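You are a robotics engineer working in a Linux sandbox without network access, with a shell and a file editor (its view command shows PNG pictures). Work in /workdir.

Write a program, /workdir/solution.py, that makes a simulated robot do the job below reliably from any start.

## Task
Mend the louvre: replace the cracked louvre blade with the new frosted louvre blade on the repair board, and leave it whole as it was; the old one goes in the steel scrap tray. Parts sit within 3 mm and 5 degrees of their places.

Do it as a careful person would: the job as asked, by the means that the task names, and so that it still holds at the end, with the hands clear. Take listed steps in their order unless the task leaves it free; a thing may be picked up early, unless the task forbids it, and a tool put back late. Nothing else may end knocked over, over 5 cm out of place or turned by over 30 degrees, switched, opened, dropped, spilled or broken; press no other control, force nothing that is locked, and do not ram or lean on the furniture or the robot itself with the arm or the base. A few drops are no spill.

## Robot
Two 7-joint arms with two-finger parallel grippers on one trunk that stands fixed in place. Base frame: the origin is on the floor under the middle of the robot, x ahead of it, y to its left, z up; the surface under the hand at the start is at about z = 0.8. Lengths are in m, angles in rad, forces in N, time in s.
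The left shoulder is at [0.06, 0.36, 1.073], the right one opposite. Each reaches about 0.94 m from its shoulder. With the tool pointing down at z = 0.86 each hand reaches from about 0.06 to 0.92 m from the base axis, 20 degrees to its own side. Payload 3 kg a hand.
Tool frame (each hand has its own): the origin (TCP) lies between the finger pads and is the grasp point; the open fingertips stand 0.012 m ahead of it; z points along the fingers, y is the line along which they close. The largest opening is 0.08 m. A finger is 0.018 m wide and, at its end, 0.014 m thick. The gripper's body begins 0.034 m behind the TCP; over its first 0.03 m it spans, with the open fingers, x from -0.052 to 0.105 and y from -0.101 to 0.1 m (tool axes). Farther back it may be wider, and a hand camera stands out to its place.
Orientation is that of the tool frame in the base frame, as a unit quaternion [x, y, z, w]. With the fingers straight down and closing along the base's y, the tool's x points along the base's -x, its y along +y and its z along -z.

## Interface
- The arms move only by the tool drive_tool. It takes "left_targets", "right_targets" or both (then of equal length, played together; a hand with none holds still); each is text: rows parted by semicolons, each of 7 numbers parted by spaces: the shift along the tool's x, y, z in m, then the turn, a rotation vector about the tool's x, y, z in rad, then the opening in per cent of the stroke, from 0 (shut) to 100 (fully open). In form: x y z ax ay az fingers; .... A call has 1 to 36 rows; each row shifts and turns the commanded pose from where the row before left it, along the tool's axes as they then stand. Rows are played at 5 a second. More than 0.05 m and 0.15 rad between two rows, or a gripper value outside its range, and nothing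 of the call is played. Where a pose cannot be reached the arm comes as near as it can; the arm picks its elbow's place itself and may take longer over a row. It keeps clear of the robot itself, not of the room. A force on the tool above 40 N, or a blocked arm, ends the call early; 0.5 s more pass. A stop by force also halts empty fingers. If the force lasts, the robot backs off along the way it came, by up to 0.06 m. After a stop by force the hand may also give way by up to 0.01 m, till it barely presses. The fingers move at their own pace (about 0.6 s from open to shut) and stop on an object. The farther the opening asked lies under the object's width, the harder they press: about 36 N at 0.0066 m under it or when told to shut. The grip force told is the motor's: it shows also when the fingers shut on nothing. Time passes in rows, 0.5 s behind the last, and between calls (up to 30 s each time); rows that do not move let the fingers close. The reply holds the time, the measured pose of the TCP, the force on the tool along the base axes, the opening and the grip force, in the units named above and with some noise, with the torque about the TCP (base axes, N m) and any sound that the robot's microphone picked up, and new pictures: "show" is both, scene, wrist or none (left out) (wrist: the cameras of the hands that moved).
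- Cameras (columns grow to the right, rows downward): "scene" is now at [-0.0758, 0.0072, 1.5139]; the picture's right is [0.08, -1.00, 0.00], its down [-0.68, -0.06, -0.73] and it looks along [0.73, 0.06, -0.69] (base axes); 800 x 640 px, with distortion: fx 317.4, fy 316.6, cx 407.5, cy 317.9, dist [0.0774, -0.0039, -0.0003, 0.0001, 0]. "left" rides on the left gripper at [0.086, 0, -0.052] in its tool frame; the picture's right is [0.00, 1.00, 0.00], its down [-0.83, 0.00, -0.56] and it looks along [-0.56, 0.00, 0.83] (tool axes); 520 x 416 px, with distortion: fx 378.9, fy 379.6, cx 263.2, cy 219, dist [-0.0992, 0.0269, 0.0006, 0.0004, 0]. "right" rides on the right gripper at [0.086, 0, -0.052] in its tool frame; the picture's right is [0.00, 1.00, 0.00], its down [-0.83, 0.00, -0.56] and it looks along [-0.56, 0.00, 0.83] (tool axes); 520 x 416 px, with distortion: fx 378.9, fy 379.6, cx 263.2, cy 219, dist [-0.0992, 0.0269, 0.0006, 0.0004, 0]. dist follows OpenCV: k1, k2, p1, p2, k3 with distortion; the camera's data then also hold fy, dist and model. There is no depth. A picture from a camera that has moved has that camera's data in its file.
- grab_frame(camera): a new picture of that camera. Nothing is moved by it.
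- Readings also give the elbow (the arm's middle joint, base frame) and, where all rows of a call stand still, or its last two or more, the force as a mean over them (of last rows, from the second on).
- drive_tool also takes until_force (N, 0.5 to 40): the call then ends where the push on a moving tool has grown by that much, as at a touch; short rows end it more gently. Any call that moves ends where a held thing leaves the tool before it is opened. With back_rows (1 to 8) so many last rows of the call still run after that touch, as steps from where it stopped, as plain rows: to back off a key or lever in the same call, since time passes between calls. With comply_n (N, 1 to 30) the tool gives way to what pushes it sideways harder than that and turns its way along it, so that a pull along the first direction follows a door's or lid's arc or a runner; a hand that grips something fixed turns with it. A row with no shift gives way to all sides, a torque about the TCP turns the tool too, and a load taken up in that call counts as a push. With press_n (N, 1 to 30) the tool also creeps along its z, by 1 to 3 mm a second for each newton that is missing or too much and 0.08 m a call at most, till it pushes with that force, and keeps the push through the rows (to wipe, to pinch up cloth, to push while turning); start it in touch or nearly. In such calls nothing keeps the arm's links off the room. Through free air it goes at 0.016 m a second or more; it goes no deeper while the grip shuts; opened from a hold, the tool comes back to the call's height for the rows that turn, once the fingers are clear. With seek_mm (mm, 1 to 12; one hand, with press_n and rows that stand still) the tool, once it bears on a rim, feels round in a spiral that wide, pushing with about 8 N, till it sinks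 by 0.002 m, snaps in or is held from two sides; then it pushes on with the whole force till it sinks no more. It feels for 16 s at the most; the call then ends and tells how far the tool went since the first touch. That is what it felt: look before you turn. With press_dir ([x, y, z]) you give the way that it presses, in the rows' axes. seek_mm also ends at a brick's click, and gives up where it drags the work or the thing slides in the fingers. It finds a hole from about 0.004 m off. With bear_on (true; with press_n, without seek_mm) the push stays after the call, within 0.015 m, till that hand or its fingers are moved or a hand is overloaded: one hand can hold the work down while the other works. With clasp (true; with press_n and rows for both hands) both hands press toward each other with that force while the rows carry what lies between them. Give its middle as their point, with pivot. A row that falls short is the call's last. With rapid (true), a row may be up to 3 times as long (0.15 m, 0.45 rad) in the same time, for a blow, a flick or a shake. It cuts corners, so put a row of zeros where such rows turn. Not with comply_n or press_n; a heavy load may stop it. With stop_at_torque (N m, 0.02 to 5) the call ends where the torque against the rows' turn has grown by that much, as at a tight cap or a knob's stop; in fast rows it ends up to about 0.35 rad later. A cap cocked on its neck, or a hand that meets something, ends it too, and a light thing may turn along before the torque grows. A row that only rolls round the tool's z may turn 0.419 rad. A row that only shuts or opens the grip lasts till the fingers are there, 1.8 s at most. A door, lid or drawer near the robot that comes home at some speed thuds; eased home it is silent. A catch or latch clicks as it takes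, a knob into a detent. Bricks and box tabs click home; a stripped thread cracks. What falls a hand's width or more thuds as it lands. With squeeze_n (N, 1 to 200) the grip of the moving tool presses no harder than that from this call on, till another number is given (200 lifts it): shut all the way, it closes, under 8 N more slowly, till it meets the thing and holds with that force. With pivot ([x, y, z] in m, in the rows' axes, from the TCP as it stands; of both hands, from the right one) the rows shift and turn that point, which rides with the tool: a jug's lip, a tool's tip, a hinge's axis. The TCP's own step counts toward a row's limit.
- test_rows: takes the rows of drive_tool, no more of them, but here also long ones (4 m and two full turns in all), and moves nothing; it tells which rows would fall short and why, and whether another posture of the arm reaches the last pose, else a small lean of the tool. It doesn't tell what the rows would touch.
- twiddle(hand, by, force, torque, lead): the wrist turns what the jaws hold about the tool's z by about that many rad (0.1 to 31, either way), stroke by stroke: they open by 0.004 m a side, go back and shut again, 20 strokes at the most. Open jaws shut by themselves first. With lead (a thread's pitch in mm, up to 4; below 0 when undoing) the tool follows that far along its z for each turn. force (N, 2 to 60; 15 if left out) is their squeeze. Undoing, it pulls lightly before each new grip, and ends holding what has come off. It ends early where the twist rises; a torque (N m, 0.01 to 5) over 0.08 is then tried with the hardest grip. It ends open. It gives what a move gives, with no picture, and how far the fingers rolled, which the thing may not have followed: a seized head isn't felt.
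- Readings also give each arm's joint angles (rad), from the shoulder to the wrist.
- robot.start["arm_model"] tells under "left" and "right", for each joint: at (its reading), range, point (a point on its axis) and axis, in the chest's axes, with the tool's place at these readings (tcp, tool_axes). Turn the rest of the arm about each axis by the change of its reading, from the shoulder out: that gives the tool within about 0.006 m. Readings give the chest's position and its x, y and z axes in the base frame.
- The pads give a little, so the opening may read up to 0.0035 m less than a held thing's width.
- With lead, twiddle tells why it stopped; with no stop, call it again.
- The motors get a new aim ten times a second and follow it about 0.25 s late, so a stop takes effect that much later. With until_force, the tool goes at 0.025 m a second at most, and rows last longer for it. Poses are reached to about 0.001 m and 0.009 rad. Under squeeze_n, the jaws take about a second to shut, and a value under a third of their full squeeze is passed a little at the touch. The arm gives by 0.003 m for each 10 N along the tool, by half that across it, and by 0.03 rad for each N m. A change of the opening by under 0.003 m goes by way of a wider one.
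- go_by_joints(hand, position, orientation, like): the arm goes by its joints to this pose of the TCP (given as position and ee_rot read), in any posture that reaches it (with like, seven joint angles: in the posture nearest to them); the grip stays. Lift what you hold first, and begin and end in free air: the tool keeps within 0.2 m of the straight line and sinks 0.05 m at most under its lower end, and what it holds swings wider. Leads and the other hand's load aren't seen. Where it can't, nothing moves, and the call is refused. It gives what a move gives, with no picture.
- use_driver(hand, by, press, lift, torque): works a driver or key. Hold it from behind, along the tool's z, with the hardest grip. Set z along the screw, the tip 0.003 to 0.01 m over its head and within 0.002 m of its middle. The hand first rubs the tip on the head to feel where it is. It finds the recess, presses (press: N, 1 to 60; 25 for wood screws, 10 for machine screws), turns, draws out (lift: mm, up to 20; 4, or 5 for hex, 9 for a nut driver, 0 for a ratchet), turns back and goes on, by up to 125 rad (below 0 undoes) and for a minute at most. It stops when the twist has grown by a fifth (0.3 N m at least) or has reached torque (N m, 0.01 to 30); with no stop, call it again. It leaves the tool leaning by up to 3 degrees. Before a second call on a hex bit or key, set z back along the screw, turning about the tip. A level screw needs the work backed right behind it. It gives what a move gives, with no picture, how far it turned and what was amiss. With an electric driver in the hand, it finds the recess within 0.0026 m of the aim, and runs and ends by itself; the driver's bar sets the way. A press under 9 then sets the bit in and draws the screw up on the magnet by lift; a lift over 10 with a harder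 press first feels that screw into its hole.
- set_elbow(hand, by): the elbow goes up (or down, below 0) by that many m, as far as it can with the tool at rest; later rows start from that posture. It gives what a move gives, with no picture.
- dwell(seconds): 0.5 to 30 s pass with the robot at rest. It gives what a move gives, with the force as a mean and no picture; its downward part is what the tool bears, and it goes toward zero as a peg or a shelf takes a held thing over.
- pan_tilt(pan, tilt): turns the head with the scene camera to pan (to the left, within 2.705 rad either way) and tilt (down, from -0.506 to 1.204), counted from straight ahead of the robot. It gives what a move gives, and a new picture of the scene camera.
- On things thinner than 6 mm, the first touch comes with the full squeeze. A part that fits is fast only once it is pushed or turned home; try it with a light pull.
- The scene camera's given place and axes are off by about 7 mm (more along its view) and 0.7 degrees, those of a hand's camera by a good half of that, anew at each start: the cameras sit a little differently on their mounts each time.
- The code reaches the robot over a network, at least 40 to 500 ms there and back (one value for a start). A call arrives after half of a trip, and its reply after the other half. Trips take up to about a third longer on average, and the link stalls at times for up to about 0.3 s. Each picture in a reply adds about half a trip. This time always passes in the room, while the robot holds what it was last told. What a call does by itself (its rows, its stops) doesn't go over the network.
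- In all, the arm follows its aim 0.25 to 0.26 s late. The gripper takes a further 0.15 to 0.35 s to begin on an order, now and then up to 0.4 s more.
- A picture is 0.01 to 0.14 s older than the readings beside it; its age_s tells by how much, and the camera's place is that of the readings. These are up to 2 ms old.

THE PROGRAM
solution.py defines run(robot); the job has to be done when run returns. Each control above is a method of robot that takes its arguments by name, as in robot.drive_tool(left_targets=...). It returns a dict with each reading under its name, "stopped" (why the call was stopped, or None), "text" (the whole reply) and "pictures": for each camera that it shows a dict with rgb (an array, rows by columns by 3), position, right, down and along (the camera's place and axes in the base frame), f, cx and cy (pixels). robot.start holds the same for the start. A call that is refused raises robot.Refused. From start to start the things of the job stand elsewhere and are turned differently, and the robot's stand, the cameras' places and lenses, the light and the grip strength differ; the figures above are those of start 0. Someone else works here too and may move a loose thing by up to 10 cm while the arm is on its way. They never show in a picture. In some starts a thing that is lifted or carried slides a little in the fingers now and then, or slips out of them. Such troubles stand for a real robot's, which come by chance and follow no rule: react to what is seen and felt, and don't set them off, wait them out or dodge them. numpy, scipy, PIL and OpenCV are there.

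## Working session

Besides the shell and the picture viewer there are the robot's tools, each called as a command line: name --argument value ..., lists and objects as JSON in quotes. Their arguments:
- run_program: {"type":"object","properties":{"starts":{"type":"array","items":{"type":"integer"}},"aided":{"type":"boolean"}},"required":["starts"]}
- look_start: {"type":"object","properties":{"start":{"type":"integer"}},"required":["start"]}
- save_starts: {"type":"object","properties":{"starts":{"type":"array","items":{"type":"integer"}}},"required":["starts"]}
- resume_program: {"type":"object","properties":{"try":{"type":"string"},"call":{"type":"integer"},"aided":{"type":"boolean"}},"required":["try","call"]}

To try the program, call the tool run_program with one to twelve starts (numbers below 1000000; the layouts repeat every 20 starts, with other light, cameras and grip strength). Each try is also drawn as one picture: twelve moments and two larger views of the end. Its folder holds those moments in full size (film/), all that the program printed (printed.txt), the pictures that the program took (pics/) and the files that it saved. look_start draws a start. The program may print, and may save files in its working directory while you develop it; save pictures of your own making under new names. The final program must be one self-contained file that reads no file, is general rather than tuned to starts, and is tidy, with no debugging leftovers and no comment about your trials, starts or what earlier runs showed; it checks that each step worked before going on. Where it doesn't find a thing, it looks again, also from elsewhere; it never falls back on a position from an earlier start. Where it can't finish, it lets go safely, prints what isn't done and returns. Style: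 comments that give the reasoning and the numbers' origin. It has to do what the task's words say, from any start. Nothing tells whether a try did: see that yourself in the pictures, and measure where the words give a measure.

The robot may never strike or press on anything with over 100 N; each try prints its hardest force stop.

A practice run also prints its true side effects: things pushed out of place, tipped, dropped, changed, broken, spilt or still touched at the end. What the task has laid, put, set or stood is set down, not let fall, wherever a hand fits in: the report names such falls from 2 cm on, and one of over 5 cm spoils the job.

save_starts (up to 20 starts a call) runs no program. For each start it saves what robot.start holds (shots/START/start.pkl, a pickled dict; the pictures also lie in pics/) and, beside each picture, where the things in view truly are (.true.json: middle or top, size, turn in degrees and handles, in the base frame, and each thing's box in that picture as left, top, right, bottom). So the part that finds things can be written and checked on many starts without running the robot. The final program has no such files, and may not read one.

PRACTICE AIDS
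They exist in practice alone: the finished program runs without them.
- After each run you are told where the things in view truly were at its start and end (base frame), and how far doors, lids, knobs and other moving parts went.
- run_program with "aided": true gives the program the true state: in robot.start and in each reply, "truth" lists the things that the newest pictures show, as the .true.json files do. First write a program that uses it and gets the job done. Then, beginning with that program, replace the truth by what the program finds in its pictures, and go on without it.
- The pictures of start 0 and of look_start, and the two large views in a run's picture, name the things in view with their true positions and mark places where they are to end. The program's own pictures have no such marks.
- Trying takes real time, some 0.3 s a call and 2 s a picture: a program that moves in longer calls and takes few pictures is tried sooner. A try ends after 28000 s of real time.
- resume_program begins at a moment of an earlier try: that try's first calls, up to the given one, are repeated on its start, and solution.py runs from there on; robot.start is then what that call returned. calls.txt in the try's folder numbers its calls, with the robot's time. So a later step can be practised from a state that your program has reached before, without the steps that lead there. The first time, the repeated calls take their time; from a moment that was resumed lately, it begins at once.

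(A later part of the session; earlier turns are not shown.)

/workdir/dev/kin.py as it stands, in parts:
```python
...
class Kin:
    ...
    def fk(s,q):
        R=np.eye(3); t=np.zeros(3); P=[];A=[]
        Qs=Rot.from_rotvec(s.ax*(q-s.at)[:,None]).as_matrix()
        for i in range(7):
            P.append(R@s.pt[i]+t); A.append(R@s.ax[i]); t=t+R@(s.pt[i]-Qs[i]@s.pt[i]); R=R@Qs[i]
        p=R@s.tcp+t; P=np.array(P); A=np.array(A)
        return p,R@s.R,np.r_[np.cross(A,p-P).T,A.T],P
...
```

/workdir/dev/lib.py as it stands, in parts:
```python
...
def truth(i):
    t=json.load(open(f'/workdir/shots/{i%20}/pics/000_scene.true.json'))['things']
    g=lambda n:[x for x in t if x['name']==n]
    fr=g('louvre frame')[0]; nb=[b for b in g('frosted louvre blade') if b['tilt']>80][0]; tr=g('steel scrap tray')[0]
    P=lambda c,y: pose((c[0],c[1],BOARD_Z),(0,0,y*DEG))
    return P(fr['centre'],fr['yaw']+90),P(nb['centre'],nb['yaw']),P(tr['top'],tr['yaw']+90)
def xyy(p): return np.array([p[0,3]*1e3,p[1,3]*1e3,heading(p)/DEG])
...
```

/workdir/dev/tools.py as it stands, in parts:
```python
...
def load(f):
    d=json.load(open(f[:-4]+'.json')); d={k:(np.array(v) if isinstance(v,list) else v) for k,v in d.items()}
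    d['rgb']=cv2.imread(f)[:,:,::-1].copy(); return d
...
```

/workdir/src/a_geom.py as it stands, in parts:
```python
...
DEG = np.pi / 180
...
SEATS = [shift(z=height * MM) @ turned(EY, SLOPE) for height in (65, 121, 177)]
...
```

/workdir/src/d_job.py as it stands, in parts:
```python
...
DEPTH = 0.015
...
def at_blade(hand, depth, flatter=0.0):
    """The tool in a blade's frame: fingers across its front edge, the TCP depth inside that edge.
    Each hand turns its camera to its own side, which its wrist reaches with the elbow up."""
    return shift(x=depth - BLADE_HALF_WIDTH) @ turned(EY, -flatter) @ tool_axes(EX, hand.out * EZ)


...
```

```bash
cd /workdir; cat dev/debug.py dev/kin.py dev/arm.py dev/dry.py dev/dry_patch.py dev/lib.py; ls runs | tail -30
```

```text
# ======== development hooks
import pickle, sys, time, traceback
np.set_printoptions(suppress=True, precision=2, linewidth=220)
_OUT = []
def _p(*a): _OUT.append(' '.join(str(x) for x in a))
def _six(p): return np.r_[p[:3, 3] * 1e3, rotvec(p) * 1e3].round(1)
def _where():
    f = sys._getframe(2); names = []
    while f:
        if isinstance(f.f_locals.get('self'), Job) and f.f_code.co_name not in ('work', 'attempt'): names.append(f'{f.f_code.co_name}:{f.f_lineno}')
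        f = f.f_back
    return '/'.join(names[::-1][:2])
class _Spy:
    def __init__(s, r): s.r = r; s.start = r.start; s.Refused = r.Refused; s.n = 0; s.pics = 0; s.log = [s.strip(r.start)]; s.seen = {}; s.note(r.start); s.last = r.start
    def strip(s, rep): return {k: ({c: {a: b for a, b in p.items() if a != 'rgb'} for c, p in v.items()} if k == 'pictures' else v) for k, v in rep.items()}
    def note(s, rep):
        for t in rep.get('truth') or []:
            nm = t['name']
            if nm in ('louvre frame', 'steel scrap tray', 'repair board'):
                v = np.array(list(t.get('centre', t.get('top')))[:2] + [t['yaw'] / 1000]) * 1e3
                if nm not in s.seen or np.abs(v - s.seen[nm]).max() > 1.5: _p('   TRUTH', nm, v); s.seen[nm] = v
    def __getattr__(s, k):
        fn = getattr(s.r, k)
        def call(**a):
            rep = fn(**a); s.n += 1; s.pics += len(rep['pictures']); s.last = rep; s.log.append(s.strip(rep)); s.note(rep)
            if rep['pictures']: _p('   pic', s.pics, list(rep['pictures']), 'call', s.n)
            snd = [l for l in rep['text'].split('\n') if any(w in l for w in ('sound', 'hear', 'microphone', 'short', 'reach'))]
            if snd: _p('   SAID', s.n, snd)
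            return rep
        return call
_play = Hand.play
def _play2(self, steps, **o):
    r = _play(self, steps, **o); rep = self.robot.last; s = self.side
    _p(f"#{self.robot.n} t{rep['clock']} {_where()} {s[0]} rows {len(steps)} at {self.pose[:3,3]*1e3} err {_six(inv(steps[-1][0]) @ self.pose)} F {rep[s+'_contact_force']} gap {self.gap} q {np.round(rep[s+'_joint angles'],1)}", (r or '')[:110])
    return r
Hand.play = _play2
_fit, _find, _IN = fit, find, []
def _note(kind, views, targets, oth, t0):
    for t in targets:
        rest = [b for u in targets if u is not t for b in u.shape] + oth
        _p('  ', kind, _where(), [v.camera[0] + str(getattr(v, 'n', '')) for v in views], len(t.boxes), 'at', t.pose[:3, 3] * 1e3, round(heading(t.pose) / DEG, 2), 'moved', _six(inv(t.guess) @ t.pose), 'sup', [round(v.support(t.shape, rest), 2) for v in views], '%.1fs' % (time.time() - t0))
    _FITS.append(([(getattr(v, 'n', 0), v.camera, v.mount, v.in_the_way, v.told) for v in views], [(t.boxes, t.guess, t.spread, t.pose) for t in targets], oth))
def fit(views, targets, mounts, *a, **k):
    t0 = time.time(); r = _fit(views, targets, mounts, *a, **k)
    if _IN: return r
    _note('fit', views, targets, list(k.get('others', a[1] if len(a) > 1 else ())), t0)
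    if len(views) > 2: _p('   mounts', {c: (m[0] * 1e3, np.sqrt(np.diag(m[1])) * 1e3) for c, m in r.items() if c != 'scene'})
    return r
def find(view, target, mounts, reach, swing, others=(), *a, **k):
    t0 = time.time(); _IN.append(1)
    try: r = _find(view, target, mounts, reach, swing, others, *a, **k)
    finally: _IN.pop()
    _note('find%.0f' % (reach[0] * 1e3), [view], [target], list(others), t0)
    return r
_FITS = []
_vinit = View.__init__
def _vinit2(self, *a, **k): _vinit(self, *a, **k); self.n = _SPY[0].pics if _SPY else 0
View.__init__ = _vinit2
_finit = Failed.__init__
def _finit2(self, *a): _finit(self, *a); _p('   FAILED', _where(), a)
Failed.__init__ = _finit2
_SPY = []
_run = run
def run(robot):
    spy = _Spy(robot); _SPY[:] = [spy]
    try: _run(spy)
    except Exception: traceback.print_exc(file=sys.stdout)
    pickle.dump((spy.log, _FITS), open('log.pkl', 'wb')); open('dbg.txt', 'w').write('\n'.join(_OUT) + '\n')
import numpy as np, pickle, json
from scipy.spatial.transform import Rotation as Rot
np.set_printoptions(suppress=True,precision=2,linewidth=160)
def Rz(a): return Rot.from_rotvec([0,0,a]).as_matrix()
def Ry(a): return Rot.from_rotvec([0,a,0]).as_matrix()
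def Rx(a): return Rot.from_rotvec([a,0,0]).as_matrix()
class Kin:
    def __init__(s,start,n):
        m=start['arm_model'][n]; s.at=np.array(m['at']); s.lim=np.array(m['range']); s.pt=np.array(m['point'])+start['chest position']; s.ax=np.array(m['axis']); s.ax/=np.linalg.norm(s.ax,axis=1)[:,None]
        s.tcp=np.array(m['tcp'])+start['chest position']; s.R=np.array(m['tool_axes']).T
    def fk(s,q):
        R=np.eye(3); t=np.zeros(3); P=[];A=[]
        Qs=Rot.from_rotvec(s.ax*(q-s.at)[:,None]).as_matrix()
        for i in range(7):
            P.append(R@s.pt[i]+t); A.append(R@s.ax[i]); t=t+R@(s.pt[i]-Qs[i]@s.pt[i]); R=R@Qs[i]
        p=R@s.tcp+t; P=np.array(P); A=np.array(A)
        return p,R@s.R,np.r_[np.cross(A,p-P).T,A.T],P
    def ik(s,p,R,q,N=80):
        q=np.array(q,float); mid=s.lim.mean(1); half=(s.lim[:,1]-s.lim[:,0])/2
        for it in range(N):
            a,B,J,P=s.fk(q); e=np.r_[p-a,Rot.from_matrix(R@B.T).as_rotvec()]
            Ji=J.T@np.linalg.inv(J@J.T+1e-3*np.eye(6)); z=(q-mid)/half
            dq=Ji@e+(np.eye(7)-Ji@J)@(-0.5*z**3)*(it<N*0.7); dq*=min(1,0.4/np.abs(dq).max()); q=np.clip(q+dq,s.lim[:,0],s.lim[:,1])
        return q,np.linalg.norm(e),np.min(np.minimum(q-s.lim[:,0],s.lim[:,1]-q)),P
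def layout(i):
    t=json.load(open(f'/workdir/shots/{i}/pics/000_scene.true.json'))['things']
    g=lambda n:[x for x in t if x['name']==n]
    fr=g('louvre frame')[0]; nb=[b for b in g('frosted louvre blade') if b['tilt']>80][0]; tr=g('steel scrap tray')[0]
    return np.array(fr['centre'])*[1,1,0],np.radians(fr['yaw']+90),np.array(nb['centre']),np.radians(nb['yaw']),np.array(tr['top']),np.radians(tr['yaw']+90)
def axes(z,y):
    z=np.array(z,float);y=np.array(y,float); return np.array([np.cross(y,z),y,z]).T
if __name__=='__main__':
    st=pickle.load(open('/workdir/shots/0/start.pkl','rb'))
    c,s_=np.cos(np.radians(35)),np.sin(np.radians(35))
    for n in('left','right'):
        K=Kin(st,n)
        for sg in(1,-1):
            print(n,'camera','left' if sg>0 else 'right')
            for i in(0,1,4,6,10,11,13,14,15,17,18):
                C,yaw,*_=layout(i); F=Rz(yaw); R=F@axes([c,0,-s_],[sg*s_,0,sg*c]); o=F@[-c,0,s_]
                best=None
                for q7 in(-2.5,-0.8,1):
                  for q1 in(-1,0,1):
                    q0=K.at.copy(); q0[6]=q7; q0[0]=q1;q0[2]=-q1
                    r=K.ik(C+[0,0,.93]+0.12*o,R,q0)
                    if r[1]<2e-3 and(best is None or r[2]>best[2]): best=r
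                if best is None: print(i,'none'); continue
                r2=K.ik(C+[0,0,.93]+0.03*o,R,best[0])
                print(i,best[0],round(best[2],2),'elbow',best[3][3],'wrist',best[3][4],'|',r2[0],round(r2[2],2))
from lib import *
import kin
def cyl(c,a,r,t0,t1,n=24):
    a=unit(a); u=unit(np.cross(a,[0.3,0.5,0.81])); v=np.cross(a,u); ang=np.arange(n)*2*np.pi/n
    return np.vstack([c+t*a+r*(np.cos(ang)[:,None]*u+np.sin(ang)[:,None]*v) for t in np.linspace(t0,t1,max(2,int(abs(t1-t0)/0.01)+1))])
def links(K,q,side):
    p,R,J,P=K.fk(np.array(q)); A=J[3:].T; W=P[4]; fore=A[4]*np.sign(A[4]@(P[3]-W)); z=R[:,2]
    off=unit((P[6]-W)-z*((P[6]-W)@z))      # from wrist centre to tool axis
    left=np.cross(-z,off); s=left*(-1 if side=='left' else 1)
    out={'plate':np.vstack([cyl(W+fore*d,s,0.047,0.05,0.125) for d in np.arange(0,0.11,0.02)]+[cyl(W+fore*d,s,0.047,0.05-0.5*(d-0.1),0.125-0.6*(d-0.1)) for d in np.arange(0.12,0.23,0.02)]),
         'fore':cyl(W,fore,0.057,0.18,0.38),'l6':np.vstack([cyl(W,s,0.048,-0.048,0.05),cyl(W+off*0.088,z,0.045,-0.08,0.1)])}
    return out,W,P[3],s
def dist(pts,boxes):
    least=1
    for m,h in boxes:
        o=np.abs((pts-m[:3,3])@m[:3,:3])-h; least=min(least,(np.linalg.norm(np.maximum(o,0),axis=1)+np.minimum(o.max(1),0)).min())
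    return least
PIN=[box((-6,0),(-65,-59),(236,249))]
if __name__=='__main__':
  for run in sys.argv[1:]:
    d,fs,(log,fits)=runpics(run); K={s:kin.Kin(log[0],s) for s in('left','right')}; fr=truth(int(run.split('/')[1]))[0]; B=placed(fr,FRAME+PIN); out=[]; last={}
    for n,r in enumerate(log):
        if 'left_position' not in r: continue
        for s in K:
            q=r[s+'_joint angles']; L,W,E,sd=links(K[s],q,s); c={k:dist(v,B) for k,v in L.items()}; k=min(c,key=c.get)
            if c[k]<0.03 and abs(last.get(s,1)-c[k])>0.004: out.append('%d%s %s %.0f'%(n,s[0],k,c[k]*1e3))
            if abs(last.get(s,1)-c[k])>0.004: last[s]=c[k]
    print(run,' | '.join(out))
# dry run of the motions on true layouts, printing small clearances
from lib import *
import lib, kin
exec(open('/workdir/src/z_run.py').read(),lib.__dict__)
class R:
    class Refused(Exception): pass
    def __init__(s,i): s.start=pickle.load(open(f'/workdir/shots/{i}/start.pkl','rb'))
def where():
    f=sys._getframe(2); n=[]
    while f:
        if isinstance(f.f_locals.get('self'),lib.Job): n.append(f'{f.f_code.co_name}:{f.f_lineno}')
        f=f.f_back
    return n[-1]
def segd(a,b,c,d):
    t=np.linspace(0,1,12)[:,None]; return np.linalg.norm((a+t*(b-a))[:,None]-(c+t*(d-c))[None],axis=2).min()
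def fast(some,others):
    A=[b for b in some if any(np.linalg.norm(b[0][:3,3]-o[0][:3,3])<np.linalg.norm(b[1])+np.linalg.norm(o[1])+0.03 for o in others)]
    B=[o for o in others if any(np.linalg.norm(b[0][:3,3]-o[0][:3,3])<np.linalg.norm(b[1])+np.linalg.norm(o[1])+0.03 for b in A)]
    if not(A and B): return 1
    least=1
    for f,g in((A,B),(B,A)):
        pts=np.vstack([apply(m,UNIT(h)) for m,h in f])
        for m,h in g:
            o=np.abs((pts-m[:3,3])@m[:3,:3])-h; least=min(least,(np.linalg.norm(np.maximum(o,0),axis=1)+np.minimum(o.max(1),0)).min())
    return least
_U={}
def UNIT(h):
    k=tuple(np.round(h,5))
    if k not in _U: _U[k]=edge_points([(np.eye(4),h)],0.006)[0]
    return _U[k]
res={}
for i in [int(a) for a in sys.argv[1:]] or range(20):
    fr,rk,tr=truth(i); robot=R(i); J=[None]; Q={}; K={n:kin.Kin(robot.start,n) for n in('left','right')}
    P={}
    for n in K: Q[n]=K[n].at.copy(); P[n]=K[n].fk(Q[n])[3]
    def play(h,steps,**o):
        j=J[0]; oth=j.left if h is j.right else j.right; w=where()
        def rec(k,v,lim):
            if v<lim: d=res.setdefault((w,h.side[0],k),{}); d[i]=min(d.get(i,9),v)
        prev=h.aim
        for k,(g,op) in enumerate(steps):
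            big=difference(prev,g)[0]>0.008 or difference(prev,g)[1]>0.05 or k==len(steps)-1
            if not big: continue
            prev=g
            gap=max(op,h.width if h.load else 0); sh=placed(g,hand_shape(gap)); ld=placed(g@h.grip,h.load)
            lou=placed(fr,louvre_shape(j.blades,j.keeper_in,False)); rack=placed(rk,RACK+RACK_BLOCK+(placed(RACK_SEAT,BLADE) if not J[1] else [])); tray=placed(tr,TRAY)
            bench=[box((-300,300),(-400,400),(-20,0),fr)]
            rec('body-louvre',fast(sh[4:],lou),0.008); rec('body-rest',fast(sh[4:],rack+tray+bench),0.010)
            rec('fing',fast(sh[:4],lou+rack+tray),0.004)
            if ld: rec('load',fast(ld,lou+rack+tray),0.008); rec('load-hand',fast(ld,oth.shape+placed(oth.held,oth.load)),0.015)
            rec('hands',fast(sh,oth.shape),0.03)
            if oth.load: rec('hand-oload',fast(sh,placed(oth.held,oth.load)),0.015)
            q,e,m,Pn=K[h.side].ik(g[:3,3],g[:3,:3],Q[h.side],16); Q[h.side]=q; P[h.side]=Pn
            rec('ik',-e,-0.003)
            a,b=P['left'],P['right']
            rec('arms',min(segd(a[x],a[y],b[u],b[v]) for x,y in((3,4),(4,6)) for u,v in((3,4),(4,6)))-0.15,0.02)
        h.aim,h.opening=steps[-1]; h.pose=h.aim; h.gap=max(h.opening,h.width if h.load else 0)
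    def take(h,shape,place,width):
        h.load,h.grip,h.width=shape,inv(h.pose)@place,width; h.gap=width
        if h.side=='left' and shape is lib.BLADE: J[1]=True
        return True
    lib.Hand.play=play; lib.Hand.take=take
    lib.spot_louvre=lambda v:fr; lib.search=lambda *a,**k:rk; lib.fit=lambda v,t,m,*a,**k:m
    lib.Job.look=lambda s,h:None
    lib.Job.locate=lambda s,v,b,g,name,*a,**k:{'louvre':fr,'tray':tr,'rack':rk}[name]
    if hasattr(lib,'DRY'): pass
    init=lib.Job.__dict__.get('_i',lib.Job.__init__); lib.Job._i=init
    def ini(s,r): init(s,r); J[:]=[s,False]
    lib.Job.__init__=ini
    exec(open('/workdir/dev/dry_patch.py').read())
    lib.run(robot)
src=''.join(open(f).read() for f in sorted(glob.glob('/workdir/src/[a-y]_*.py'))).split('\n')
for k,d in sorted(res.items(),key=lambda r:int(r[0][0].split(':')[1])):
    v=np.array(list(d.values()))
    if k[2] in('fing','hand-oload') and np.ptp(v)<0.002 and len(d)>1: continue
    print(*k,{i:round(v*1e3) for i,v in d.items()},'|',src[int(k[0].split(':')[1])-1].strip()[:50])
lib.search=lambda *a,**k:[rk]
def _find(v,t,*a,**k):
    if len(t.boxes)>5: t.pose=fr
    return 1
lib.find=_find
lib.hand_eye=lambda v,p:(fr,{})
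lib.spot_tray=lambda *a:tr
lib.cracked_slot=lambda *a:int(__import__('os').environ.get('SLOT',1))
lib.Job.measure=lambda s,h:None
lib.Job.sits=lambda *a:True
lib.Job.locate=lambda s,v,b,g,*a,**k:fr if len(b)>8 else rk
def _fingers(h,op,squeeze=200): play(h,[(h.aim,op)]); h.gap=max(op,0.005)
lib.Hand.fingers=_fingers
lib.off_centre=lambda *a:0
lib.Job.still_there=lambda *a:True
import sys,json,glob,pickle,time
import numpy as np, cv2
np.set_printoptions(suppress=True,precision=2,linewidth=200)
exec(''.join(open(f).read() for f in sorted(glob.glob('/workdir/src/[a-y]_*.py'))))
def loadpic(f):
    d=json.load(open(f[:-4]+'.json')); d={k:(np.array(v) if isinstance(v,list) else v) for k,v in d.items()}
    d['rgb']=cv2.imread(f)[:,:,::-1].copy(); return d
def truth(i):
    t=json.load(open(f'/workdir/shots/{i%20}/pics/000_scene.true.json'))['things']
    g=lambda n:[x for x in t if x['name']==n]
    fr=g('louvre frame')[0]; nb=[b for b in g('frosted louvre blade') if b['tilt']>80][0]; tr=g('steel scrap tray')[0]
    P=lambda c,y: pose((c[0],c[1],BOARD_Z),(0,0,y*DEG))
    return P(fr['centre'],fr['yaw']+90),P(nb['centre'],nb['yaw']),P(tr['top'],tr['yaw']+90)
def xyy(p): return np.array([p[0,3]*1e3,p[1,3]*1e3,heading(p)/DEG])
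def overlay(v,shapes,s=2):
    im=cv2.resize((255*(np.clip(v.rgb[:,:,::-1],0,255)/255.)**0.8).astype(np.uint8),None,fx=s,fy=s,interpolation=cv2.INTER_CUBIC)
    cols=[(255,0,255),(0,255,0),(255,255,0),(0,255,255)]
    for k,sh in enumerate(shapes):
        for x,y in v.outline(sh,[b for o in shapes if o is not sh for b in o],0.0015)[1]: im[int((y+.5)*s),int((x+.5)*s)]=cols[k%4]
    return im
def runpics(run):
    d='/workdir/runs/%03d_start%s'%(int(run.split('/')[0]),run.split('/')[1])
    fs=sorted(glob.glob(d+'/pics/*.png'))[2:]
    return d,fs,pickle.load(open(d+'/log.pkl','rb'))
def told(p): return pose(p['position'],Rotation.from_matrix(np.column_stack([p['right'],p['down'],p['along']])).as_matrix())
def tool(r,s): return pose(r[s+'_position'],Rotation.from_quat(r[s+'_ee_rot']).as_matrix())
def states(log):
    """picture number -> merged readings"""
    r={}; out={}; n=0
    for k,r1 in enumerate(log):
        r={**r,**r1}
        if k==0: out[0]=r; continue
        for s in r1['pictures']: n+=1; out[n]=r
    return out
def runview(fs,log,n,mount=None,way=None):
    cam=fs[n].split('_')[-1][:-4]; p=loadpic(fs[n]); r=states(log)[n]
    v=View(cam,p,told(p) if cam=='scene' else tool(r,cam)@CAMERA_ON_TOOL,np.zeros(6) if mount is None else mount)
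    v.in_the_way=list(way) if way is not None else placed(tool(r,cam),hand_shape(r[cam+'_finger_gap'])[:4]) if cam!='scene' else []
    return v
def six(p): return np.r_[p[:3,3]*1e3,rotvec(p)*1e3].round(1)
009_start34
009_start35
009_start37
011_start30
011_start33
011_start37
011_start38
012_start30
013_start30
013_start33
013_start37
013_start38
014_start30
014_start40
014_start41
014_start42
014_start43
014_start44
014_start45
014_start46
014_start47
014_start48
014_start49
014_start51
015_start37
015_start47
015_start54
015_start55
015_start57
015_start62
```

```bash
cd /workdir; tail -40 runs/015_start57/dbg.txt; echo; tail -22 runs/015_start47/dbg.txt
```

```text
   find0 take_new_blade:1033/see_new_blade:973 ['l19'] 1 at [601.08 354.18 857.39] -91.99 moved [ 0.   0.1  0.2  0.4  2.9 -0. ] sup [0.96] 0.4s
   fit take_new_blade:1033/see_new_blade:975 ['l19'] 3 at [601.14 353.82 809.36] -2.83 moved [-0.  -0.2 -0.   0.1 -0.1 -0.4] sup [0.84] 0.1s
   fit take_new_blade:1033/see_new_blade:975 ['l19'] 1 at [601.07 354.18 857.39] -92.02 moved [ 0.   0.1  0.2  0.4  2.9 -0. ] sup [0.96] 0.1s
#93 t229.4 take_new_blade:1038 l rows 12 at [526.1 357.9 927.8] err [ 0.1 -0.1 -0.4  2.  -0.  -1.4] F [-0.5, 0.0, 1.4] gap 0.0243 q [ 1.2 -0.  -1.2  2.5 -0.   0.7 -0. ] 
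   pic 20 ['left'] call 95
   fit take_new_blade:1039/still_there:983 ['l20'] 4 at [601.54 353.65 808.9 ] -2.82 moved [ 0.4 -0.2 -0.5  2.7 -2.1  0.1] sup [0.75] 0.1s
#96 t232.8 take_new_blade:1039/grip:1013 l rows 2 at [525.9 357.7 918.8] err [ 0.3 -0.3 -0.4  2.  -0.  -1.4] F [0.3, 0.4, -0.5] gap 0.0243 q [ 1.3  0.  -1.2  2.5  0.1  0.6 -0.1] 
#97 t234.1 take_new_blade:1039/grip:1014 l rows 2 at [526.  357.6 918.9] err [ 0.2 -0.4 -0.5  2.  -0.  -1.4] F [0.2, 0.0, 0.4] gap 0.0243 q [ 1.3  0.  -1.2  2.5  0.1  0.6 -0.1] 
#98 t237.3 take_new_blade:1039/grip:1015 l rows 12 at [525.2 358.1 882.2] err [ 1.   0.1  0.2  2.  -0.  -1.4] F [-0.1, -0.1, -0.4] gap 0.0243 q [ 1.1  0.2 -1.1  2.5  0.4  0.6 -0.3] 
#99 t239.4 take_new_blade:1039/grip:1017 l rows 4 at [525.3 358.  882.3] err [ 0.9 -0.   0.1  2.  -0.  -1.4] F [0.1, -0.1, 0.6] gap 0.0047 q [ 1.1  0.2 -1.1  2.5  0.4  0.6 -0.3] 
#100 t241.4 take_new_blade:1039/grip:1023 l rows 6 at [499.4 358.7 882.7] err [-1.2 -0.6  0.7  2.   1.9 -1.4] F [0.2, -0.8, -0.2] gap 0.0047 q [ 1.2  0.1 -1.2  2.6  0.2  0.5 -0.2] 
#101 t243.5 take_new_blade:1039/grip:1024 l rows 4 at [499.4 358.6 883. ] err [-1.2 -0.7  0.4 -2.  -1.9 -1.4] F [-0.2, 0.3, -0.9] gap 0.0249 q [ 1.2  0.1 -1.2  2.6  0.2  0.5 -0.2] 
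#102 t244.9 take_new_blade:1039/grip:1025 l rows 3 at [527.3 357.3 882.5] err [-1.2 -0.6 -0.1 -2.  -1.9 -1.4] F [-0.1, 0.1, -0.3] gap 0.0249 q [ 1.1  0.2 -1.1  2.5  0.4  0.6 -0.3] 
#103 t247.0 take_new_blade:1039/grip:1026 l rows 4 at [527.2 357.5 882.5] err [-1.1 -0.4 -0.1 -2.  -1.9 -1.4] F [-0.5, 1.4, -0.4] gap 0.005 q [ 1.1  0.2 -1.1  2.5  0.4  0.6 -0.3] 
#104 t249.1 take_new_blade:1039/grip:1023 l rows 6 at [498.4 359.3 883. ] err [ 0.9 -0.1  0.4  0.   2.  -1.4] F [0.2, -0.6, -1.1] gap 0.005 q [ 1.2  0.1 -1.2  2.6  0.2  0.5 -0.2] 
#105 t251.2 take_new_blade:1039/grip:1024 l rows 4 at [499.4 359.4 883.2] err [-0.1  0.1  0.2 -4.1 -5.9 -3.4] F [0.8, 1.0, 0.4] gap 0.0248 q [ 1.2  0.1 -1.2  2.6  0.2  0.5 -0.2] 
#106 t252.6 take_new_blade:1039/grip:1025 l rows 3 at [526.4 358.  881.8] err [-0.2  0.   0.6 -2.1 -3.9 -1.4] F [0.5, -0.3, -0.3] gap 0.0248 q [ 1.1  0.2 -1.1  2.5  0.4  0.6 -0.3] 
#107 t254.7 take_new_blade:1039/grip:1026 l rows 4 at [526.4 357.9 881.8] err [-0.2 -0.1  0.6 -2.1 -3.9 -1.4] F [0.1, 0.1, 0.2] gap 0.0048 q [ 1.1  0.2 -1.1  2.5  0.4  0.6 -0.3] 
#108 t257.0 take_new_blade:1044 l rows 7 at [526.5 358.1 927.6] err [-0.3  0.1 -0.2 -2.  -1.9 -1.4] F [-0.6, 0.1, -1.4] gap 0.0048 q [ 1.3 -0.  -1.3  2.5 -0.1  0.6 -0. ] 
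#109 t261.2 take_new_blade:1045 l rows 16 at [ 472.8  390.5 1081.9] err [-0.  -0.2  0.5 -2.  -1.9 -1.4] F [0.2, -0.4, -2.9] gap 0.0048 q [ 0.8 -0.6 -0.8  2.4 -0.5  1.2  0.3] 
#110 t266.7 insert_new_blade:1054 l rows 23 at [ 478.2  238.9 1002.4] err [-0.6  0.5  1.8 -4.2  9.1 -1.8] F [0.1, 0.6, -1.7] gap 0.0048 q [ 1.3 -0.8 -1.2  2.8 -2.4  0.5  0.1] 
   pic 21 ['right'] call 112
   fit insert_new_blade:1055/measure:781 ['r21'] 20 at [567.89 191.26 809.37] -16.65 moved [ 0.4 -0.5 -0.   0.3 -0.5  2.3] sup [0.8] 0.2s
   pic 22 ['left'] call 114
   find20 insert_new_blade:1055/measure:786 ['r21'] 1 at [ 478.42  237.76 1002.12] -106.46 moved [ 1.2  0.6  0.1  1.1 -0.4  0.1] sup [0.87] 0.8s
   fit insert_new_blade:1055/measure:786 ['l22', 'r21'] 20 at [567.82 191.77 809.44] -16.69 moved [-0.2  0.5  0.   0.2 -0.1 -0.7] sup [0.89, 0.81] 0.6s
   fit insert_new_blade:1055/measure:786 ['l22', 'r21'] 1 at [ 478.57  237.7  1001.91] -106.58 moved [ 0.   0.3 -0.   1.  -1.1 -3. ] sup [0.54, 0.88] 0.6s
#115 t274.1 insert_new_blade:1057 l rows 5 at [496.  234.8 990.2] err [-0.5  0.9  0.5 -5.1  4.7 -2.1] F [0.2, -0.7, -1.9] gap 0.0048 q [ 1.4 -0.8 -1.3  2.7 -2.4  0.5  0.2] 
   pic 23 ['right'] call 117
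   fit insert_new_blade:1058/measure:781 ['r23'] 20 at [567.92 191.28 809.39] -16.62 moved [ 0.2 -0.4 -0.   0.2 -0.3  1.1] sup [0.81] 0.4s
   pic 24 ['left'] call 119
   find20 insert_new_blade:1058/measure:786 ['r23'] 1 at [496.1  234.79 990.22] -106.35 moved [ 0.1  0.1  0.1  1.8 -0.9  1.9] sup [0.94] 0.7s
   fit insert_new_blade:1058/measure:786 ['l24', 'r23'] 20 at [567.77 191.92 809.28] -16.69 moved [-0.3  0.6 -0.1  0.1 -0.1 -1.1] sup [0.85, 0.8] 0.4s
   fit insert_new_blade:1058/measure:786 ['l24', 'r23'] 1 at [496.09 234.76 990.13] -106.39 moved [ 0.   0.1  0.   0.9 -1.  -0.8] sup [0.56, 0.94] 0.4s
#120 t280.6 insert_new_blade:1059 l rows 2 at [497.3 234.8 988.9] err [-0.4  0.8  0.4 -5.1  5.9 -2. ] F [0.0, 0.4, -2.2] gap 0.0048 q [ 1.4 -0.8 -1.3  2.7 -2.4  0.5  0.2] 
#121 t281.8 insert_new_blade:1060 l rows 2 at [497.3 236.1 987.6] err [ 0.9 -0.5  0.8  2.8 -3.3  0.9] F [-0.3, 0.5, -1.0] gap 0.0048 q [ 1.4 -0.8 -1.4  2.7 -2.4  0.5  0.2] 
#122 t286.0 insert_new_blade:1066 l rows 16 at [531.2 224.8 961.6] err [-0.2 -0.4  0.7  1.9 -3.6 -1.1] F [0.5, -0.2, -1.6] gap 0.0048 q [ 1.6 -0.8 -1.5  2.6 -2.5  0.5  0.2] 
#123 t287.7 insert_new_blade:1072 l rows 4 at [531.4 224.7 961.4] err [-0.3 -0.5  1.   1.9 -3.6 -1.1] F [1.1, 0.4, -2.0] gap 0.0049 q [ 1.6 -0.8 -1.5  2.6 -2.5  0.5  0.2] 
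#124 t291.5 insert_new_blade:1074 l rows 15 at [544.9 220.4 952.2] err [ -0.5   4.   -9.  135.5  -5.2  -3.7] F [-2.8, 0.5, -4.9] gap 0.0087 q [ 1.6 -1.5 -1.7  2.7 -2.9  0.9 -0.1] 
   FAILED insert_new_blade:1074 ('the left hand did not get where it was sent (out of reach)',)

#87 t210.6 lift_keeper:863 r rows 4 at [ 464.6    5.1 1047.2] err [-1.3  0.8 -0.8  4.2  1.6  1. ] F [0.6, 0.9, 0.8] gap 0.016 q [ 0.5  0.   0.3  2.1 -0.   1.   0.9] 
#88 t212.7 lift_keeper:869 r rows 6 at [ 463.9    5.2 1070.4] err [-0.6  0.7  0.   4.2  1.6  1. ] F [-0.3, 0.0, -0.7] gap 0.016 q [ 0.5 -0.   0.3  2.1  0.   1.1  0.9] 
#89 t216.7 lift_keeper:870 r rows 16 at [ 349.5 -124.1 1180.1] err [-0.6  0.5 -0.7 -0.  -0.  -1.6] F [0.7, 0.6, -0.3] gap 0.016 q [ 0.6 -0.6  0.1  2.4  0.1  1.4  0.4] 
#90 t218.7 take_new_blade:1032 l rows 6 at [ 470.1  322.7 1079.1] err [-0.7  0.2 -0.4  0.7  0.8  5.4] F [-0.3, 0.1, -1.1] gap 0.0794 q [ 0.4 -0.4 -0.4  2.4  0.2  1.2 -0.1] 
   pic 19 ['left'] call 92
   fit take_new_blade:1033/see_new_blade:966 ['l19'] 4 at [538.41 250.88 809.4 ] -1.1 moved [ -2.8  -0.3   0.   -0.1   0.  -19.3] sup [0.25] 0.1s
   find20 take_new_blade:1033/see_new_blade:966 ['l19'] 4 at [551.23 245.42 809.38] -0.89 moved [ 10.   -5.7  -0.   -0.3   0.1 -15.5] sup [0.69] 0.8s
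   find0 take_new_blade:1033/see_new_blade:973 ['l19'] 1 at [552.15 245.44 857.39] -97.06 moved [ 0.  -0.9  0.  -0.8  1.4  0.1] sup [0.73] 0.4s
   fit take_new_blade:1033/see_new_blade:975 ['l19'] 3 at [550.79 245.41 809.33] -0.81 moved [-0.4 -0.  -0.1  0.  -0.   1.4] sup [0.78] 0.1s
   fit take_new_blade:1033/see_new_blade:975 ['l19'] 1 at [552.13 245.45 857.39] -99.81 moved [ 0.  -0.9  0.  -0.7  1.   0.2] sup [0.73] 0.1s
#93 t227.8 take_new_blade:1038 l rows 15 at [587.8 243.6 927.6] err [-0.6 -1.4 -0.5 -1.2 -1.7 10. ] F [0.6, -0.2, 0.5] gap 0.0247 q [ 0.5  0.4 -0.3  1.9  0.2  1.3  0.1] 
   pic 20 ['left'] call 95
   fit take_new_blade:1039/still_there:983 ['l20'] 4 at [551.44 246.7  807.63] -0.75 moved [ 0.6  1.3 -1.8 10.4 -3.1  1. ] sup [0.69] 0.1s
#96 t231.0 take_new_blade:1039/grip:1013 l rows 2 at [588.  244.6 919.3] err [-0.5 -0.4 -1.2 -1.2 -1.7 10. ] F [-0.4, -0.1, 0.3] gap 0.0247 q [ 0.5  0.4 -0.3  1.9  0.2  1.2  0. ] 
#97 t232.3 take_new_blade:1039/grip:1014 l rows 2 at [587.2 244.2 918. ] err [-0.2 -0.8  0.3  2.6 -1.7  0.6] F [-0.5, 0.5, 0.2] gap 0.0247 q [ 0.5  0.4 -0.3  1.9  0.2  1.2  0.1] 
#98 t235.7 take_new_blade:1039/grip:1015 l rows 13 at [587.8 244.3 882.4] err [-0.6 -0.7 -0.3  2.6 -1.7  0.6] F [0.1, 0.9, -0.7] gap 0.0247 q [ 0.5  0.5 -0.3  1.9  0.2  1.2  0. ] 
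#99 t237.8 take_new_blade:1039/grip:1017 l rows 4 at [587.8 244.5 882.4] err [-0.6 -0.5 -0.3  0.3 -1.7  2.2] F [0.0, 1.1, -0.1] gap 0.0048 q [ 0.5  0.5 -0.3  1.9  0.2  1.2  0. ] 
#100 t240.0 take_new_blade:1044 l rows 7 at [587.6 244.  927. ] err [-0.6 -1.   0.2  2.6 -3.7  0.6] F [0.1, -0.4, -1.9] gap 0.0048 q [ 0.5  0.4 -0.3  1.9  0.2  1.2  0.1] 
#101 t245.0 take_new_blade:1045 l rows 21 at [ 420.9  275.8 1081.5] err [-0.  -1.6  0.9  0.2 -5.6 -8. ] F [0.0, -0.1, -2.3] gap 0.0048 q [ 0.5 -0.3 -0.3  2.3 -0.   1.5  0.3] 
   SAID 102 ['left hand out of reach, approached as far as the arm can: row 13 (row 13: the arm would meet the other arm; short by 0.013 m and 0.087 rad)']
#102 t248.6 insert_new_blade:1054 l rows 23 at [ 393.8   93.9 1065.6] err [ 66.   37.1 -33.4 834.8 147.8  30.8] F [-0.1, -0.2, -2.0] gap 0.0048 q [ 0.8 -0.2 -0.   2.3 -0.4  1.3 -0.4] 
   FAILED insert_new_blade:1054 ('the left hand did not get where it was sent (out of reach)',)
```

```bash
cd /workdir/dev; cat > t27.py <<'E'
from lib import *
import kin
st=pickle.load(open('/workdir/shots/17/start.pkl','rb'))
for n in ('left','right'):
    K=kin.Kin(st,n); print(n,K.lim.T)
for i in range(20):
    fr,rk,tr=truth(i); print(i,xyy(fr),xyy(rk),xyy(tr))
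E
OMP_NUM_THREADS=1 python3 t27.py; grep -l test_rows /workdir/runs/*/calls.txt | head; grep -rn "test_rows" /workdir/dev/*.py /workdir/src_v*/*.py | head
```

```text
left [[-2.86 -1.73 -2.86  0.1  -2.86 -0.58 -3.65]
 [ 2.86  1.73  2.86  3.04  2.86  3.12  2.08]]
right [[-2.86 -1.73 -2.86  0.1  -2.86 -0.58 -3.65]
 [ 2.86  1.73  2.86  3.04  2.86  3.12  2.08]]
0 [575. 140.  -7.] [541. 330.  -1.] [533. -90.  -1.]
1 [476. -50.  18.] [448. 144.   2.] [ 465. -276.    2.]
2 [422.  75.   3.] [418. 230.   4.] [ 450. -189.    4.]
3 [391. -26.   6.] [385. 193.   0.] [ 385. -227.    0.]
4 [381. -36. -18.] [367. 143.  -3.] [ 348. -277.   -3.]
5 [426.   4.  -5.] [428. 171.  -2.] [ 413. -249.   -2.]
6 [515. -56. -21.] [504. 148.   1.] [ 508. -272.    1.]
7 [515.  58. -10.] [553. 245.  -1.] [ 546. -175.   -1.]
8 [535.  -1.   5.] [536. 195.  -4.] [ 505. -224.   -4.]
9 [437. -24. -17.] [461. 154.  -2.] [ 445. -266.   -2.]
10 [339.  -6.  -9.] [359. 177.   2.] [ 376. -243.    2.]
11 [584.  21.  -2.] [594. 197.  -4.] [ 565. -222.   -4.]
12 [500.  39. -13.] [502. 207.   0.] [ 503. -213.    0.]
13 [ 381. -118.  -15.] [386.  84.   1.] [ 393. -336.    1.]
14 [490.  32.  25.] [483. 223.   2.] [ 495. -197.    2.]
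15 [350.  97.  12.] [377. 290.  -2.] [ 361. -129.   -2.]
16 [528. -44. -11.] [514. 171.  -7.] [ 460. -246.   -7.]
17 [568. 191. -17.] [601. 354.  -3.] [581. -66.  -3.]
18 [363. -17. -16.] [351. 148.   3.] [ 375. -271.    3.]
19 [559.  50.   6.] [549. 232.   0.] [ 549. -188.    0.]
```

```bash
cd /workdir; for d in runs/014_* runs/015_* runs/013_*; do echo $d; grep -E "pull_old_blade.* r rows|insert_new_blade.* l rows" $d/dbg.txt | sed -E 's/.*(pull|insert)_[a-z_]+:([0-9]+).* q (\[[^]]*\]).*/\1 \3/' | awk '{print}' | python3 -c "
import sys,re
import numpy as np
L={}
for l in sys.stdin:
    k=l.split()[0]; q=[float(x) for x in re.findall(r'-?\d+\.\d*',l)]
    if len(q)==7: L.setdefault(k,[]).append(q)
for k,v in L.items():
    v=np.array(v); print('  ',k,'min',v.min(0),'max',v.max(0))
"; done
```

```text
runs/014_start30
   pull min [-0.3 -1.   1.2  2.7 -0.7  0.5  0.4] max [ 0.2 -0.7  1.7  2.7 -0.5  0.7  0.7]
   insert min [-0.7 -1.5  0.5  2.4  0.4  0.  -1.3] max [ 0.2 -0.8  2.   2.9  1.4  1.6 -0.3]
runs/014_start40
   pull min [ 0.9  0.3 -0.1  1.8 -1.7  0.8  0.5] max [ 1.1  0.6  0.1  2.  -1.3  1.1  0.8]
   insert min [ 0.1 -0.7 -0.4  2.3 -2.7  0.3 -0.6] max [ 0.5  0.1  0.1  2.6 -0.2  1.5  1.3]
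runs/014_start41
   pull min [ 0.5 -0.4  0.1  2.6 -2.6  0.3  0.8] max [ 0.6  0.   0.2  2.8 -2.1  0.9  1.3]
   insert min [-0.1 -0.7  0.2  2.2 -1.7  1.1  0. ] max [0.5 0.5 0.9 2.5 0.3 1.5 0.9]
runs/014_start42
   pull min [ 0.3 -0.1  0.8  2.4 -1.9  0.8  0.6] max [ 0.4  0.3  0.8  2.5 -1.3  1.3  1. ]
   insert min [ 1.  -1.1 -0.7  2.3 -1.9  0.9  0.4] max [ 1.5 -0.  -0.4  2.9 -0.5  1.7  1.1]
runs/014_start43
   pull min [ 1.2 -0.4 -0.2  2.7 -2.   0.7  0.6] max [ 1.3 -0.  -0.1  2.8 -1.5  1.1  1.2]
   insert min [-0.5 -1.1  0.1  2.4 -0.7  0.3  0. ] max [ 0.5 -0.7  1.7  2.7  0.4  1.5  0.7]
runs/014_start44
   pull min [-0.4 -0.8  1.2  2.6 -0.9  0.6  0.5] max [ 0.1 -0.5  1.7  2.7 -0.6  0.8  0.8]
   insert min [ 0.5 -0.7 -0.3  2.4 -2.2  0.5 -0.2] max [ 1.   0.   0.5  2.8 -0.1  1.5  1.2]
runs/014_start45
   pull min [-0.7 -0.6  1.1  2.5 -1.5  0.6  0.5] max [ 0.  -0.3  1.8  2.6 -1.   0.7  1.1]
   insert min [-0.5 -1.5  0.   2.4 -0.5 -0.3 -0.3] max [ 0.5 -0.7  1.7  2.9  0.2  1.5  0.3]
runs/014_start46
   pull min [ 0.1 -0.1  0.7  2.4 -1.8  1.   0.7] max [ 0.3  0.3  0.8  2.5 -1.2  1.4  1. ]
   insert min [ 0.  -0.7  0.1  2.3 -2.5  0.3 -0.6] max [0.4 0.3 0.8 2.5 0.1 1.5 1.1]
runs/014_start47
   pull min [ 0.7  0.1  0.3  2.2 -1.8  0.9  0.6] max [ 0.8  0.4  0.4  2.3 -1.3  1.2  0.9]
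runs/014_start48
   pull min [-0.1 -0.2  0.8  2.4 -2.3  0.5  0.7] max [-0.   0.3  0.9  2.5 -1.7  1.1  1. ]
   insert min [ 0.1 -0.7 -0.   2.4 -2.   0.7 -0.1] max [0.4 0.3 0.6 2.5 0.1 1.5 1. ]
runs/014_start49
   pull min [ 0.1 -0.2  0.9  2.5 -1.7  0.9  0.6] max [ 0.2  0.3  1.   2.5 -1.1  1.5  1. ]
   insert min [ 0.3 -0.7 -0.2  2.4 -2.3  0.4 -0.3] max [ 0.8  0.1  0.6  2.7 -0.1  1.5  1.2]
runs/014_start51
   pull min [ 0.5  0.1  0.3  2.2 -2.1  0.7  0.6] max [ 0.6  0.4  0.4  2.3 -1.6  1.   1. ]
   insert min [-0.  -0.7 -0.   2.3 -2.3  0.5 -0.4] max [0.3 0.3 0.5 2.5 0.1 1.5 1. ]
runs/015_start37
   pull min [ 1.1  0.6 -0.1  1.5 -1.4  1.1  0.5] max [ 1.2  0.8  0.   1.6 -1.1  1.3  0.7]
   insert min [ 1.2 -1.5 -1.7  2.6 -2.9  0.4 -0.1] max [ 1.6 -0.6 -1.2  2.8 -2.4  0.9  0.4]
runs/015_start47
   pull min [ 0.7  0.1  0.2  2.2 -1.8  0.9  0.6] max [ 0.8  0.4  0.3  2.3 -1.3  1.3  0.9]
   insert min [ 0.8 -0.2 -0.   2.3 -0.4  1.3 -0.4] max [ 0.8 -0.2 -0.   2.3 -0.4  1.3 -0.4]
runs/015_start54
   pull min [ 0.9 -0.2 -0.1  2.4 -2.6  0.3  0.8] max [ 0.9  0.1 -0.1  2.6 -2.2  0.8  1.3]
   insert min [ 0.3  0.   0.6  2.  -0.2  1.5  0.1] max [ 0.3  0.   0.6  2.  -0.2  1.5  0.1]
runs/015_start55
   pull min [ 0.4 -0.2  0.8  2.5 -1.9  0.7  0.6] max [ 0.6  0.2  0.8  2.6 -1.3  1.3  1. ]
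   insert min [ 0.2 -0.8  0.8  2.5  0.3  1.5 -0.4] max [ 0.2 -0.8  0.8  2.5  0.3  1.5 -0.4]
runs/015_start57
   pull min [ 1.   0.6 -0.   1.5 -1.5  1.1  0.5] max [ 1.1  0.8  0.2  1.6 -1.2  1.3  0.7]
   insert min [ 1.3 -1.5 -1.7  2.6 -2.9  0.5 -0.1] max [ 1.6 -0.8 -1.2  2.8 -2.4  0.9  0.2]
runs/015_start62
   pull min [ 0.5 -0.1  0.6  2.4 -1.9  0.8  0.6] max [ 0.6  0.3  0.7  2.5 -1.4  1.2  1. ]
   insert min [ 1.  -1.1 -0.7  2.3 -2.   0.9  0.5] max [ 1.5 -0.1 -0.4  2.9 -0.5  1.7  1.2]
runs/013_start30
   pull min [-0.3 -1.   1.2  2.7 -0.8  0.5  0.4] max [ 0.2 -0.6  1.7  2.7 -0.5  0.7  0.7]
   insert min [ 0.1 -1.4  1.6  2.9  1.1  0.3 -1.1] max [ 0.2 -1.3  1.7  2.9  1.2  0.5 -1. ]
runs/013_start33
   pull min [ 1.5 -0.5 -0.4  2.8 -1.6  1.1  0.8] max [ 1.6 -0.1 -0.3  2.9 -1.2  1.4  1.1]
   insert min [ 0.2 -0.6  0.1  2.3 -2.1  0.6 -0.2] max [0.7 0.3 0.9 2.6 0.2 1.4 1. ]
runs/013_start37
   pull min [ 1.1  0.6 -0.1  1.5 -1.4  1.1  0.5] max [ 1.2  0.8  0.   1.6 -1.1  1.3  0.7]
runs/013_start38
   pull min [-0.4 -1.   1.3  2.6 -0.7  0.6  0.4] max [ 0.1 -0.6  1.7  2.7 -0.5  0.8  0.7]
   insert min [ 0.8 -0.9 -0.5  2.3 -2.1  0.7  0.1] max [ 1.3 -0.  -0.   2.8 -0.3  1.6  1.2]
```

```bash
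cd /workdir/dev; cat > t28.py <<'E'
from lib import *
import kin
st=pickle.load(open('/workdir/shots/17/start.pkl','rb'))
class H: 
    def __init__(s,o): s.out=o
def manifold(K,T,q0):
    # follow the null space both ways with no limits
    out=[]
    def solve(q):
        for it in range(30):
            a,B,J,P=K.fk(q); e=np.r_[T[:3,3]-a,Rotation.from_matrix(T[:3,:3]@B.T).as_rotvec()]
            if np.linalg.norm(e)<1e-5: break
            dq=J.T@np.linalg.solve(J@J.T+1e-5*np.eye(6),e); q=q+dq*min(1,0.3/np.abs(dq).max())
        return q,J,P
    q0,J,P=solve(np.array(q0,float))
    for sg in(1,-1):
        q=q0.copy(); prev=None; L=[]
        for k in range(26):
            q,J,P=solve(q); n=np.linalg.svd(J)[2][-1]
            if prev is None: n=n*sg*np.sign(n[0])
            elif n@prev<0: n=-n
            prev=n; L.append((q.copy(),P[3])); q=q+0.25*n
        out=L[::-1] if sg==1 else out+L[1:]
    return out
fr=truth(17)[0]; K=kin.Kin(st,'left')
for slot in (1,):
  for fl in (20,):
    T=fr@SEATS[slot]@at_blade(H(1),DEPTH,fl*DEG)
    print('slot',slot,'flatter',fl)
    for q,E in manifold(K,T,[1.6,-0.8,-1.5,2.6,-2.5,0.5,0.2])[::2]:
        qq=(q+np.pi)%(2*np.pi)-np.pi
        print(qq,E,round(np.min(np.minimum(qq-K.lim[:,0],K.lim[:,1]-qq)),2))
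E
OMP_NUM_THREADS=1 python3 t28.py; grep -n "" /workdir/runs/015_start57/calls.txt | sed -n 108,126p | cut -c1-150
```

```text
slot 1 flatter 20
[-1.21 -0.56  1.67  2.64 -3.12  0.82  2.15] [0.07 0.17 1.34] -0.26
[-1.3  -0.23  1.69  2.64 -3.11  0.83  1.79] [0.12 0.26 1.38] -0.24
[-1.56 -0.06  1.9   2.65 -3.1   0.83  1.61] [0.14 0.31 1.39] -0.24
[-1.91 -0.03  2.25  2.65 -3.1   0.83  1.58] [0.14 0.32 1.39] -0.24
[-2.27 -0.02  2.6   2.65 -3.1   0.83  1.56] [0.14 0.33 1.39] -0.24
[-2.62 -0.02  2.95  2.65 -3.1   0.83  1.55] [0.14 0.33 1.39] -0.24
[-2.98 -0.02 -2.98  2.65 -3.1   0.83  1.55] [0.14 0.33 1.39] -0.24
[ 2.95 -0.02 -2.63  2.65 -3.1   0.83  1.54] [0.15 0.33 1.39] -0.24
[ 2.6  -0.03 -2.27  2.65 -3.1   0.84  1.53] [0.15 0.34 1.39] -0.23
[ 2.24 -0.06 -1.93  2.65 -3.1   0.84  1.49] [0.15 0.35 1.39] -0.23
[ 1.98 -0.2  -1.69  2.65 -3.09  0.84  1.34] [0.16 0.39 1.38] -0.23
[ 1.87 -0.53 -1.67  2.65 -3.09  0.86  1.  ] [0.19 0.5  1.34] -0.23
[ 1.81 -0.88 -1.7   2.66 -3.09  0.88  0.64] [0.2  0.58 1.27] -0.23
[ 1.75 -1.22 -1.75  2.66 -3.1   0.89  0.29] [0.19 0.64 1.17] -0.24
[ 1.67 -1.57 -1.81  2.67 -3.11  0.91 -0.06] [0.17 0.67 1.05] -0.25
[ 1.57 -1.9  -1.91  2.67 -3.13  0.91 -0.4 ] [0.14 0.65 0.95] -0.27
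[ 1.42 -2.2  -2.06  2.67  3.14  0.91 -0.74] [0.1  0.6  0.85] -0.48
[ 1.2  -2.45 -2.28  2.67  3.12  0.91 -1.03] [0.06 0.53 0.8 ] -0.72
[ 0.9  -2.6  -2.57  2.67  3.11  0.91 -1.25] [0.03 0.47 0.77] -0.87
[ 0.58 -2.67 -2.9   2.66  3.1   0.9  -1.42] [0.01 0.42 0.76] -0.94
[ 0.24 -2.68  3.05  2.66  3.1   0.89 -1.58] [-0.01  0.37  0.75] -0.95
[-0.09 -2.64  2.72  2.66  3.09  0.89 -1.74] [-0.02  0.32  0.76] -0.91
[-0.41 -2.53  2.41  2.66  3.09  0.88 -1.93] [-0.04  0.26  0.78] -0.8
[-0.67 -2.33  2.15  2.65  3.09  0.86 -2.2 ] [-0.05  0.18  0.82] -0.61
[-0.85 -2.06  1.97  2.65  3.09  0.85 -2.52] [-0.06  0.11  0.9 ] -0.33
[-0.97 -1.74  1.86  2.65  3.1   0.83 -2.87] [-0.05  0.06  1.  ] -0.24
108:108 257.0 s drive_tool
109:109 261.2 s drive_tool
110:110 266.7 s drive_tool
111:111 268.0 s dwell
112:112 268.4 s grab_frame
113:113 270.3 s dwell
114:114 270.8 s grab_frame
115:115 274.1 s drive_tool
116:116 275.4 s dwell
117:117 275.8 s grab_frame
118:118 277.6 s dwell
119:119 278.0 s grab_frame
120:120 280.6 s drive_tool
121:121 281.8 s drive_tool
122:122 286.0 s drive_tool
123:123 287.7 s drive_tool
124:124 291.5 s drive_tool
```

```bash
cd /workdir/dev; python3 - <<'E'
import json,glob
for i in list(range(20))+list(range(100,120)):
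    t=json.load(open(f'/workdir/shots/{i}/pics/000_scene.true.json'))['things']
    print(i,[ (x['name'][:8],round(x.get('centre',[0,0,0])[2],3)) for x in t if 'crack' in x['name']],end='; ')
E
cat > /workdir/solution.py <<'E'
import numpy as np
def run(robot):
    r=robot.test_rows(left_targets="0 0 0.002 0 0 0 0; 0 0 0.01 -0.1 0 0 0; 0 0 0.01 -0.1 0 0 0; 0 0 0.01 -0.1 0 0 0; 0 0 0.0 -0.1 0 0 0")
    print({k:v for k,v in r.items() if k!='pictures'})
    r=robot.test_rows(left_targets="0 0 0.002 0 0 0 0; 0 0 0.01 0.1 0 0 0; 0 0 0.01 0.1 0 0 0; 0 0 0.01 0.1 0 0 0; 0 0 0.0 0.1 0 0 0")
    print({k:v for k,v in r.items() if k!='pictures'})
    r=robot.test_rows(left_targets="0 0 0.03 -0.4 0 0 0")
    print({k:v for k,v in r.items() if k!='pictures'})
    r=robot.test_rows(left_targets="0 0 -0.03 0 0 0 0")
    print({k:v for k,v in r.items() if k!='pictures'})
    r=robot.test_rows(right_targets="0 0.3 0 0 0 0 0; 0 0 1.0 0 0 0 0")
    print({k:v for k,v in r.items() if k!='pictures'})
    print(robot.dwell(seconds=0.5)['text'])
E
```

```text
0 [('cracked ', 0.93)]; 1 [('cracked ', 0.93)]; 2 [('cracked ', 0.93)]; 3 [('cracked ', 0.93)]; 4 [('cracked ', 0.93)]; 5 [('cracked ', 0.93)]; 6 [('cracked ', 0.93)]; 7 [('cracked ', 0.93)]; 8 [('cracked ', 0.93)]; 9 [('cracked ', 0.93)]; 10 [('cracked ', 0.93)]; 11 [('cracked ', 0.93)]; 12 [('cracked ', 0.93)]; 13 [('cracked ', 0.93)]; 14 [('cracked ', 0.93)]; 15 [('cracked ', 0.93)]; 16 [('cracked ', 0.93)]; 17 [('cracked ', 0.93)]; 18 [('cracked ', 0.93)]; 19 [('cracked ', 0.93)]; 100 [('cracked ', 0.93)]; 101 [('cracked ', 0.93)]; 102 [('cracked ', 0.93)]; 103 [('cracked ', 0.93)]; 104 [('cracked ', 0.93)]; 105 [('cracked ', 0.93)]; 106 [('cracked ', 0.93)]; 107 [('cracked ', 0.93)]; 108 [('cracked ', 0.93)]; 109 [('cracked ', 0.93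)]; 110 [('cracked ', 0.93)]; 111 [('cracked ', 0.93)]; 112 [('cracked ', 0.93)]; 113 [('cracked ', 0.93)]; 114 [('cracked ', 0.93)]; 115 [('cracked ', 0.93)]; 116 [('cracked ', 0.93)]; 117 [('cracked ', 0.93)]; 118 [('cracked ', 0.93)]; 119 [('cracked ', 0.93)]; 
```

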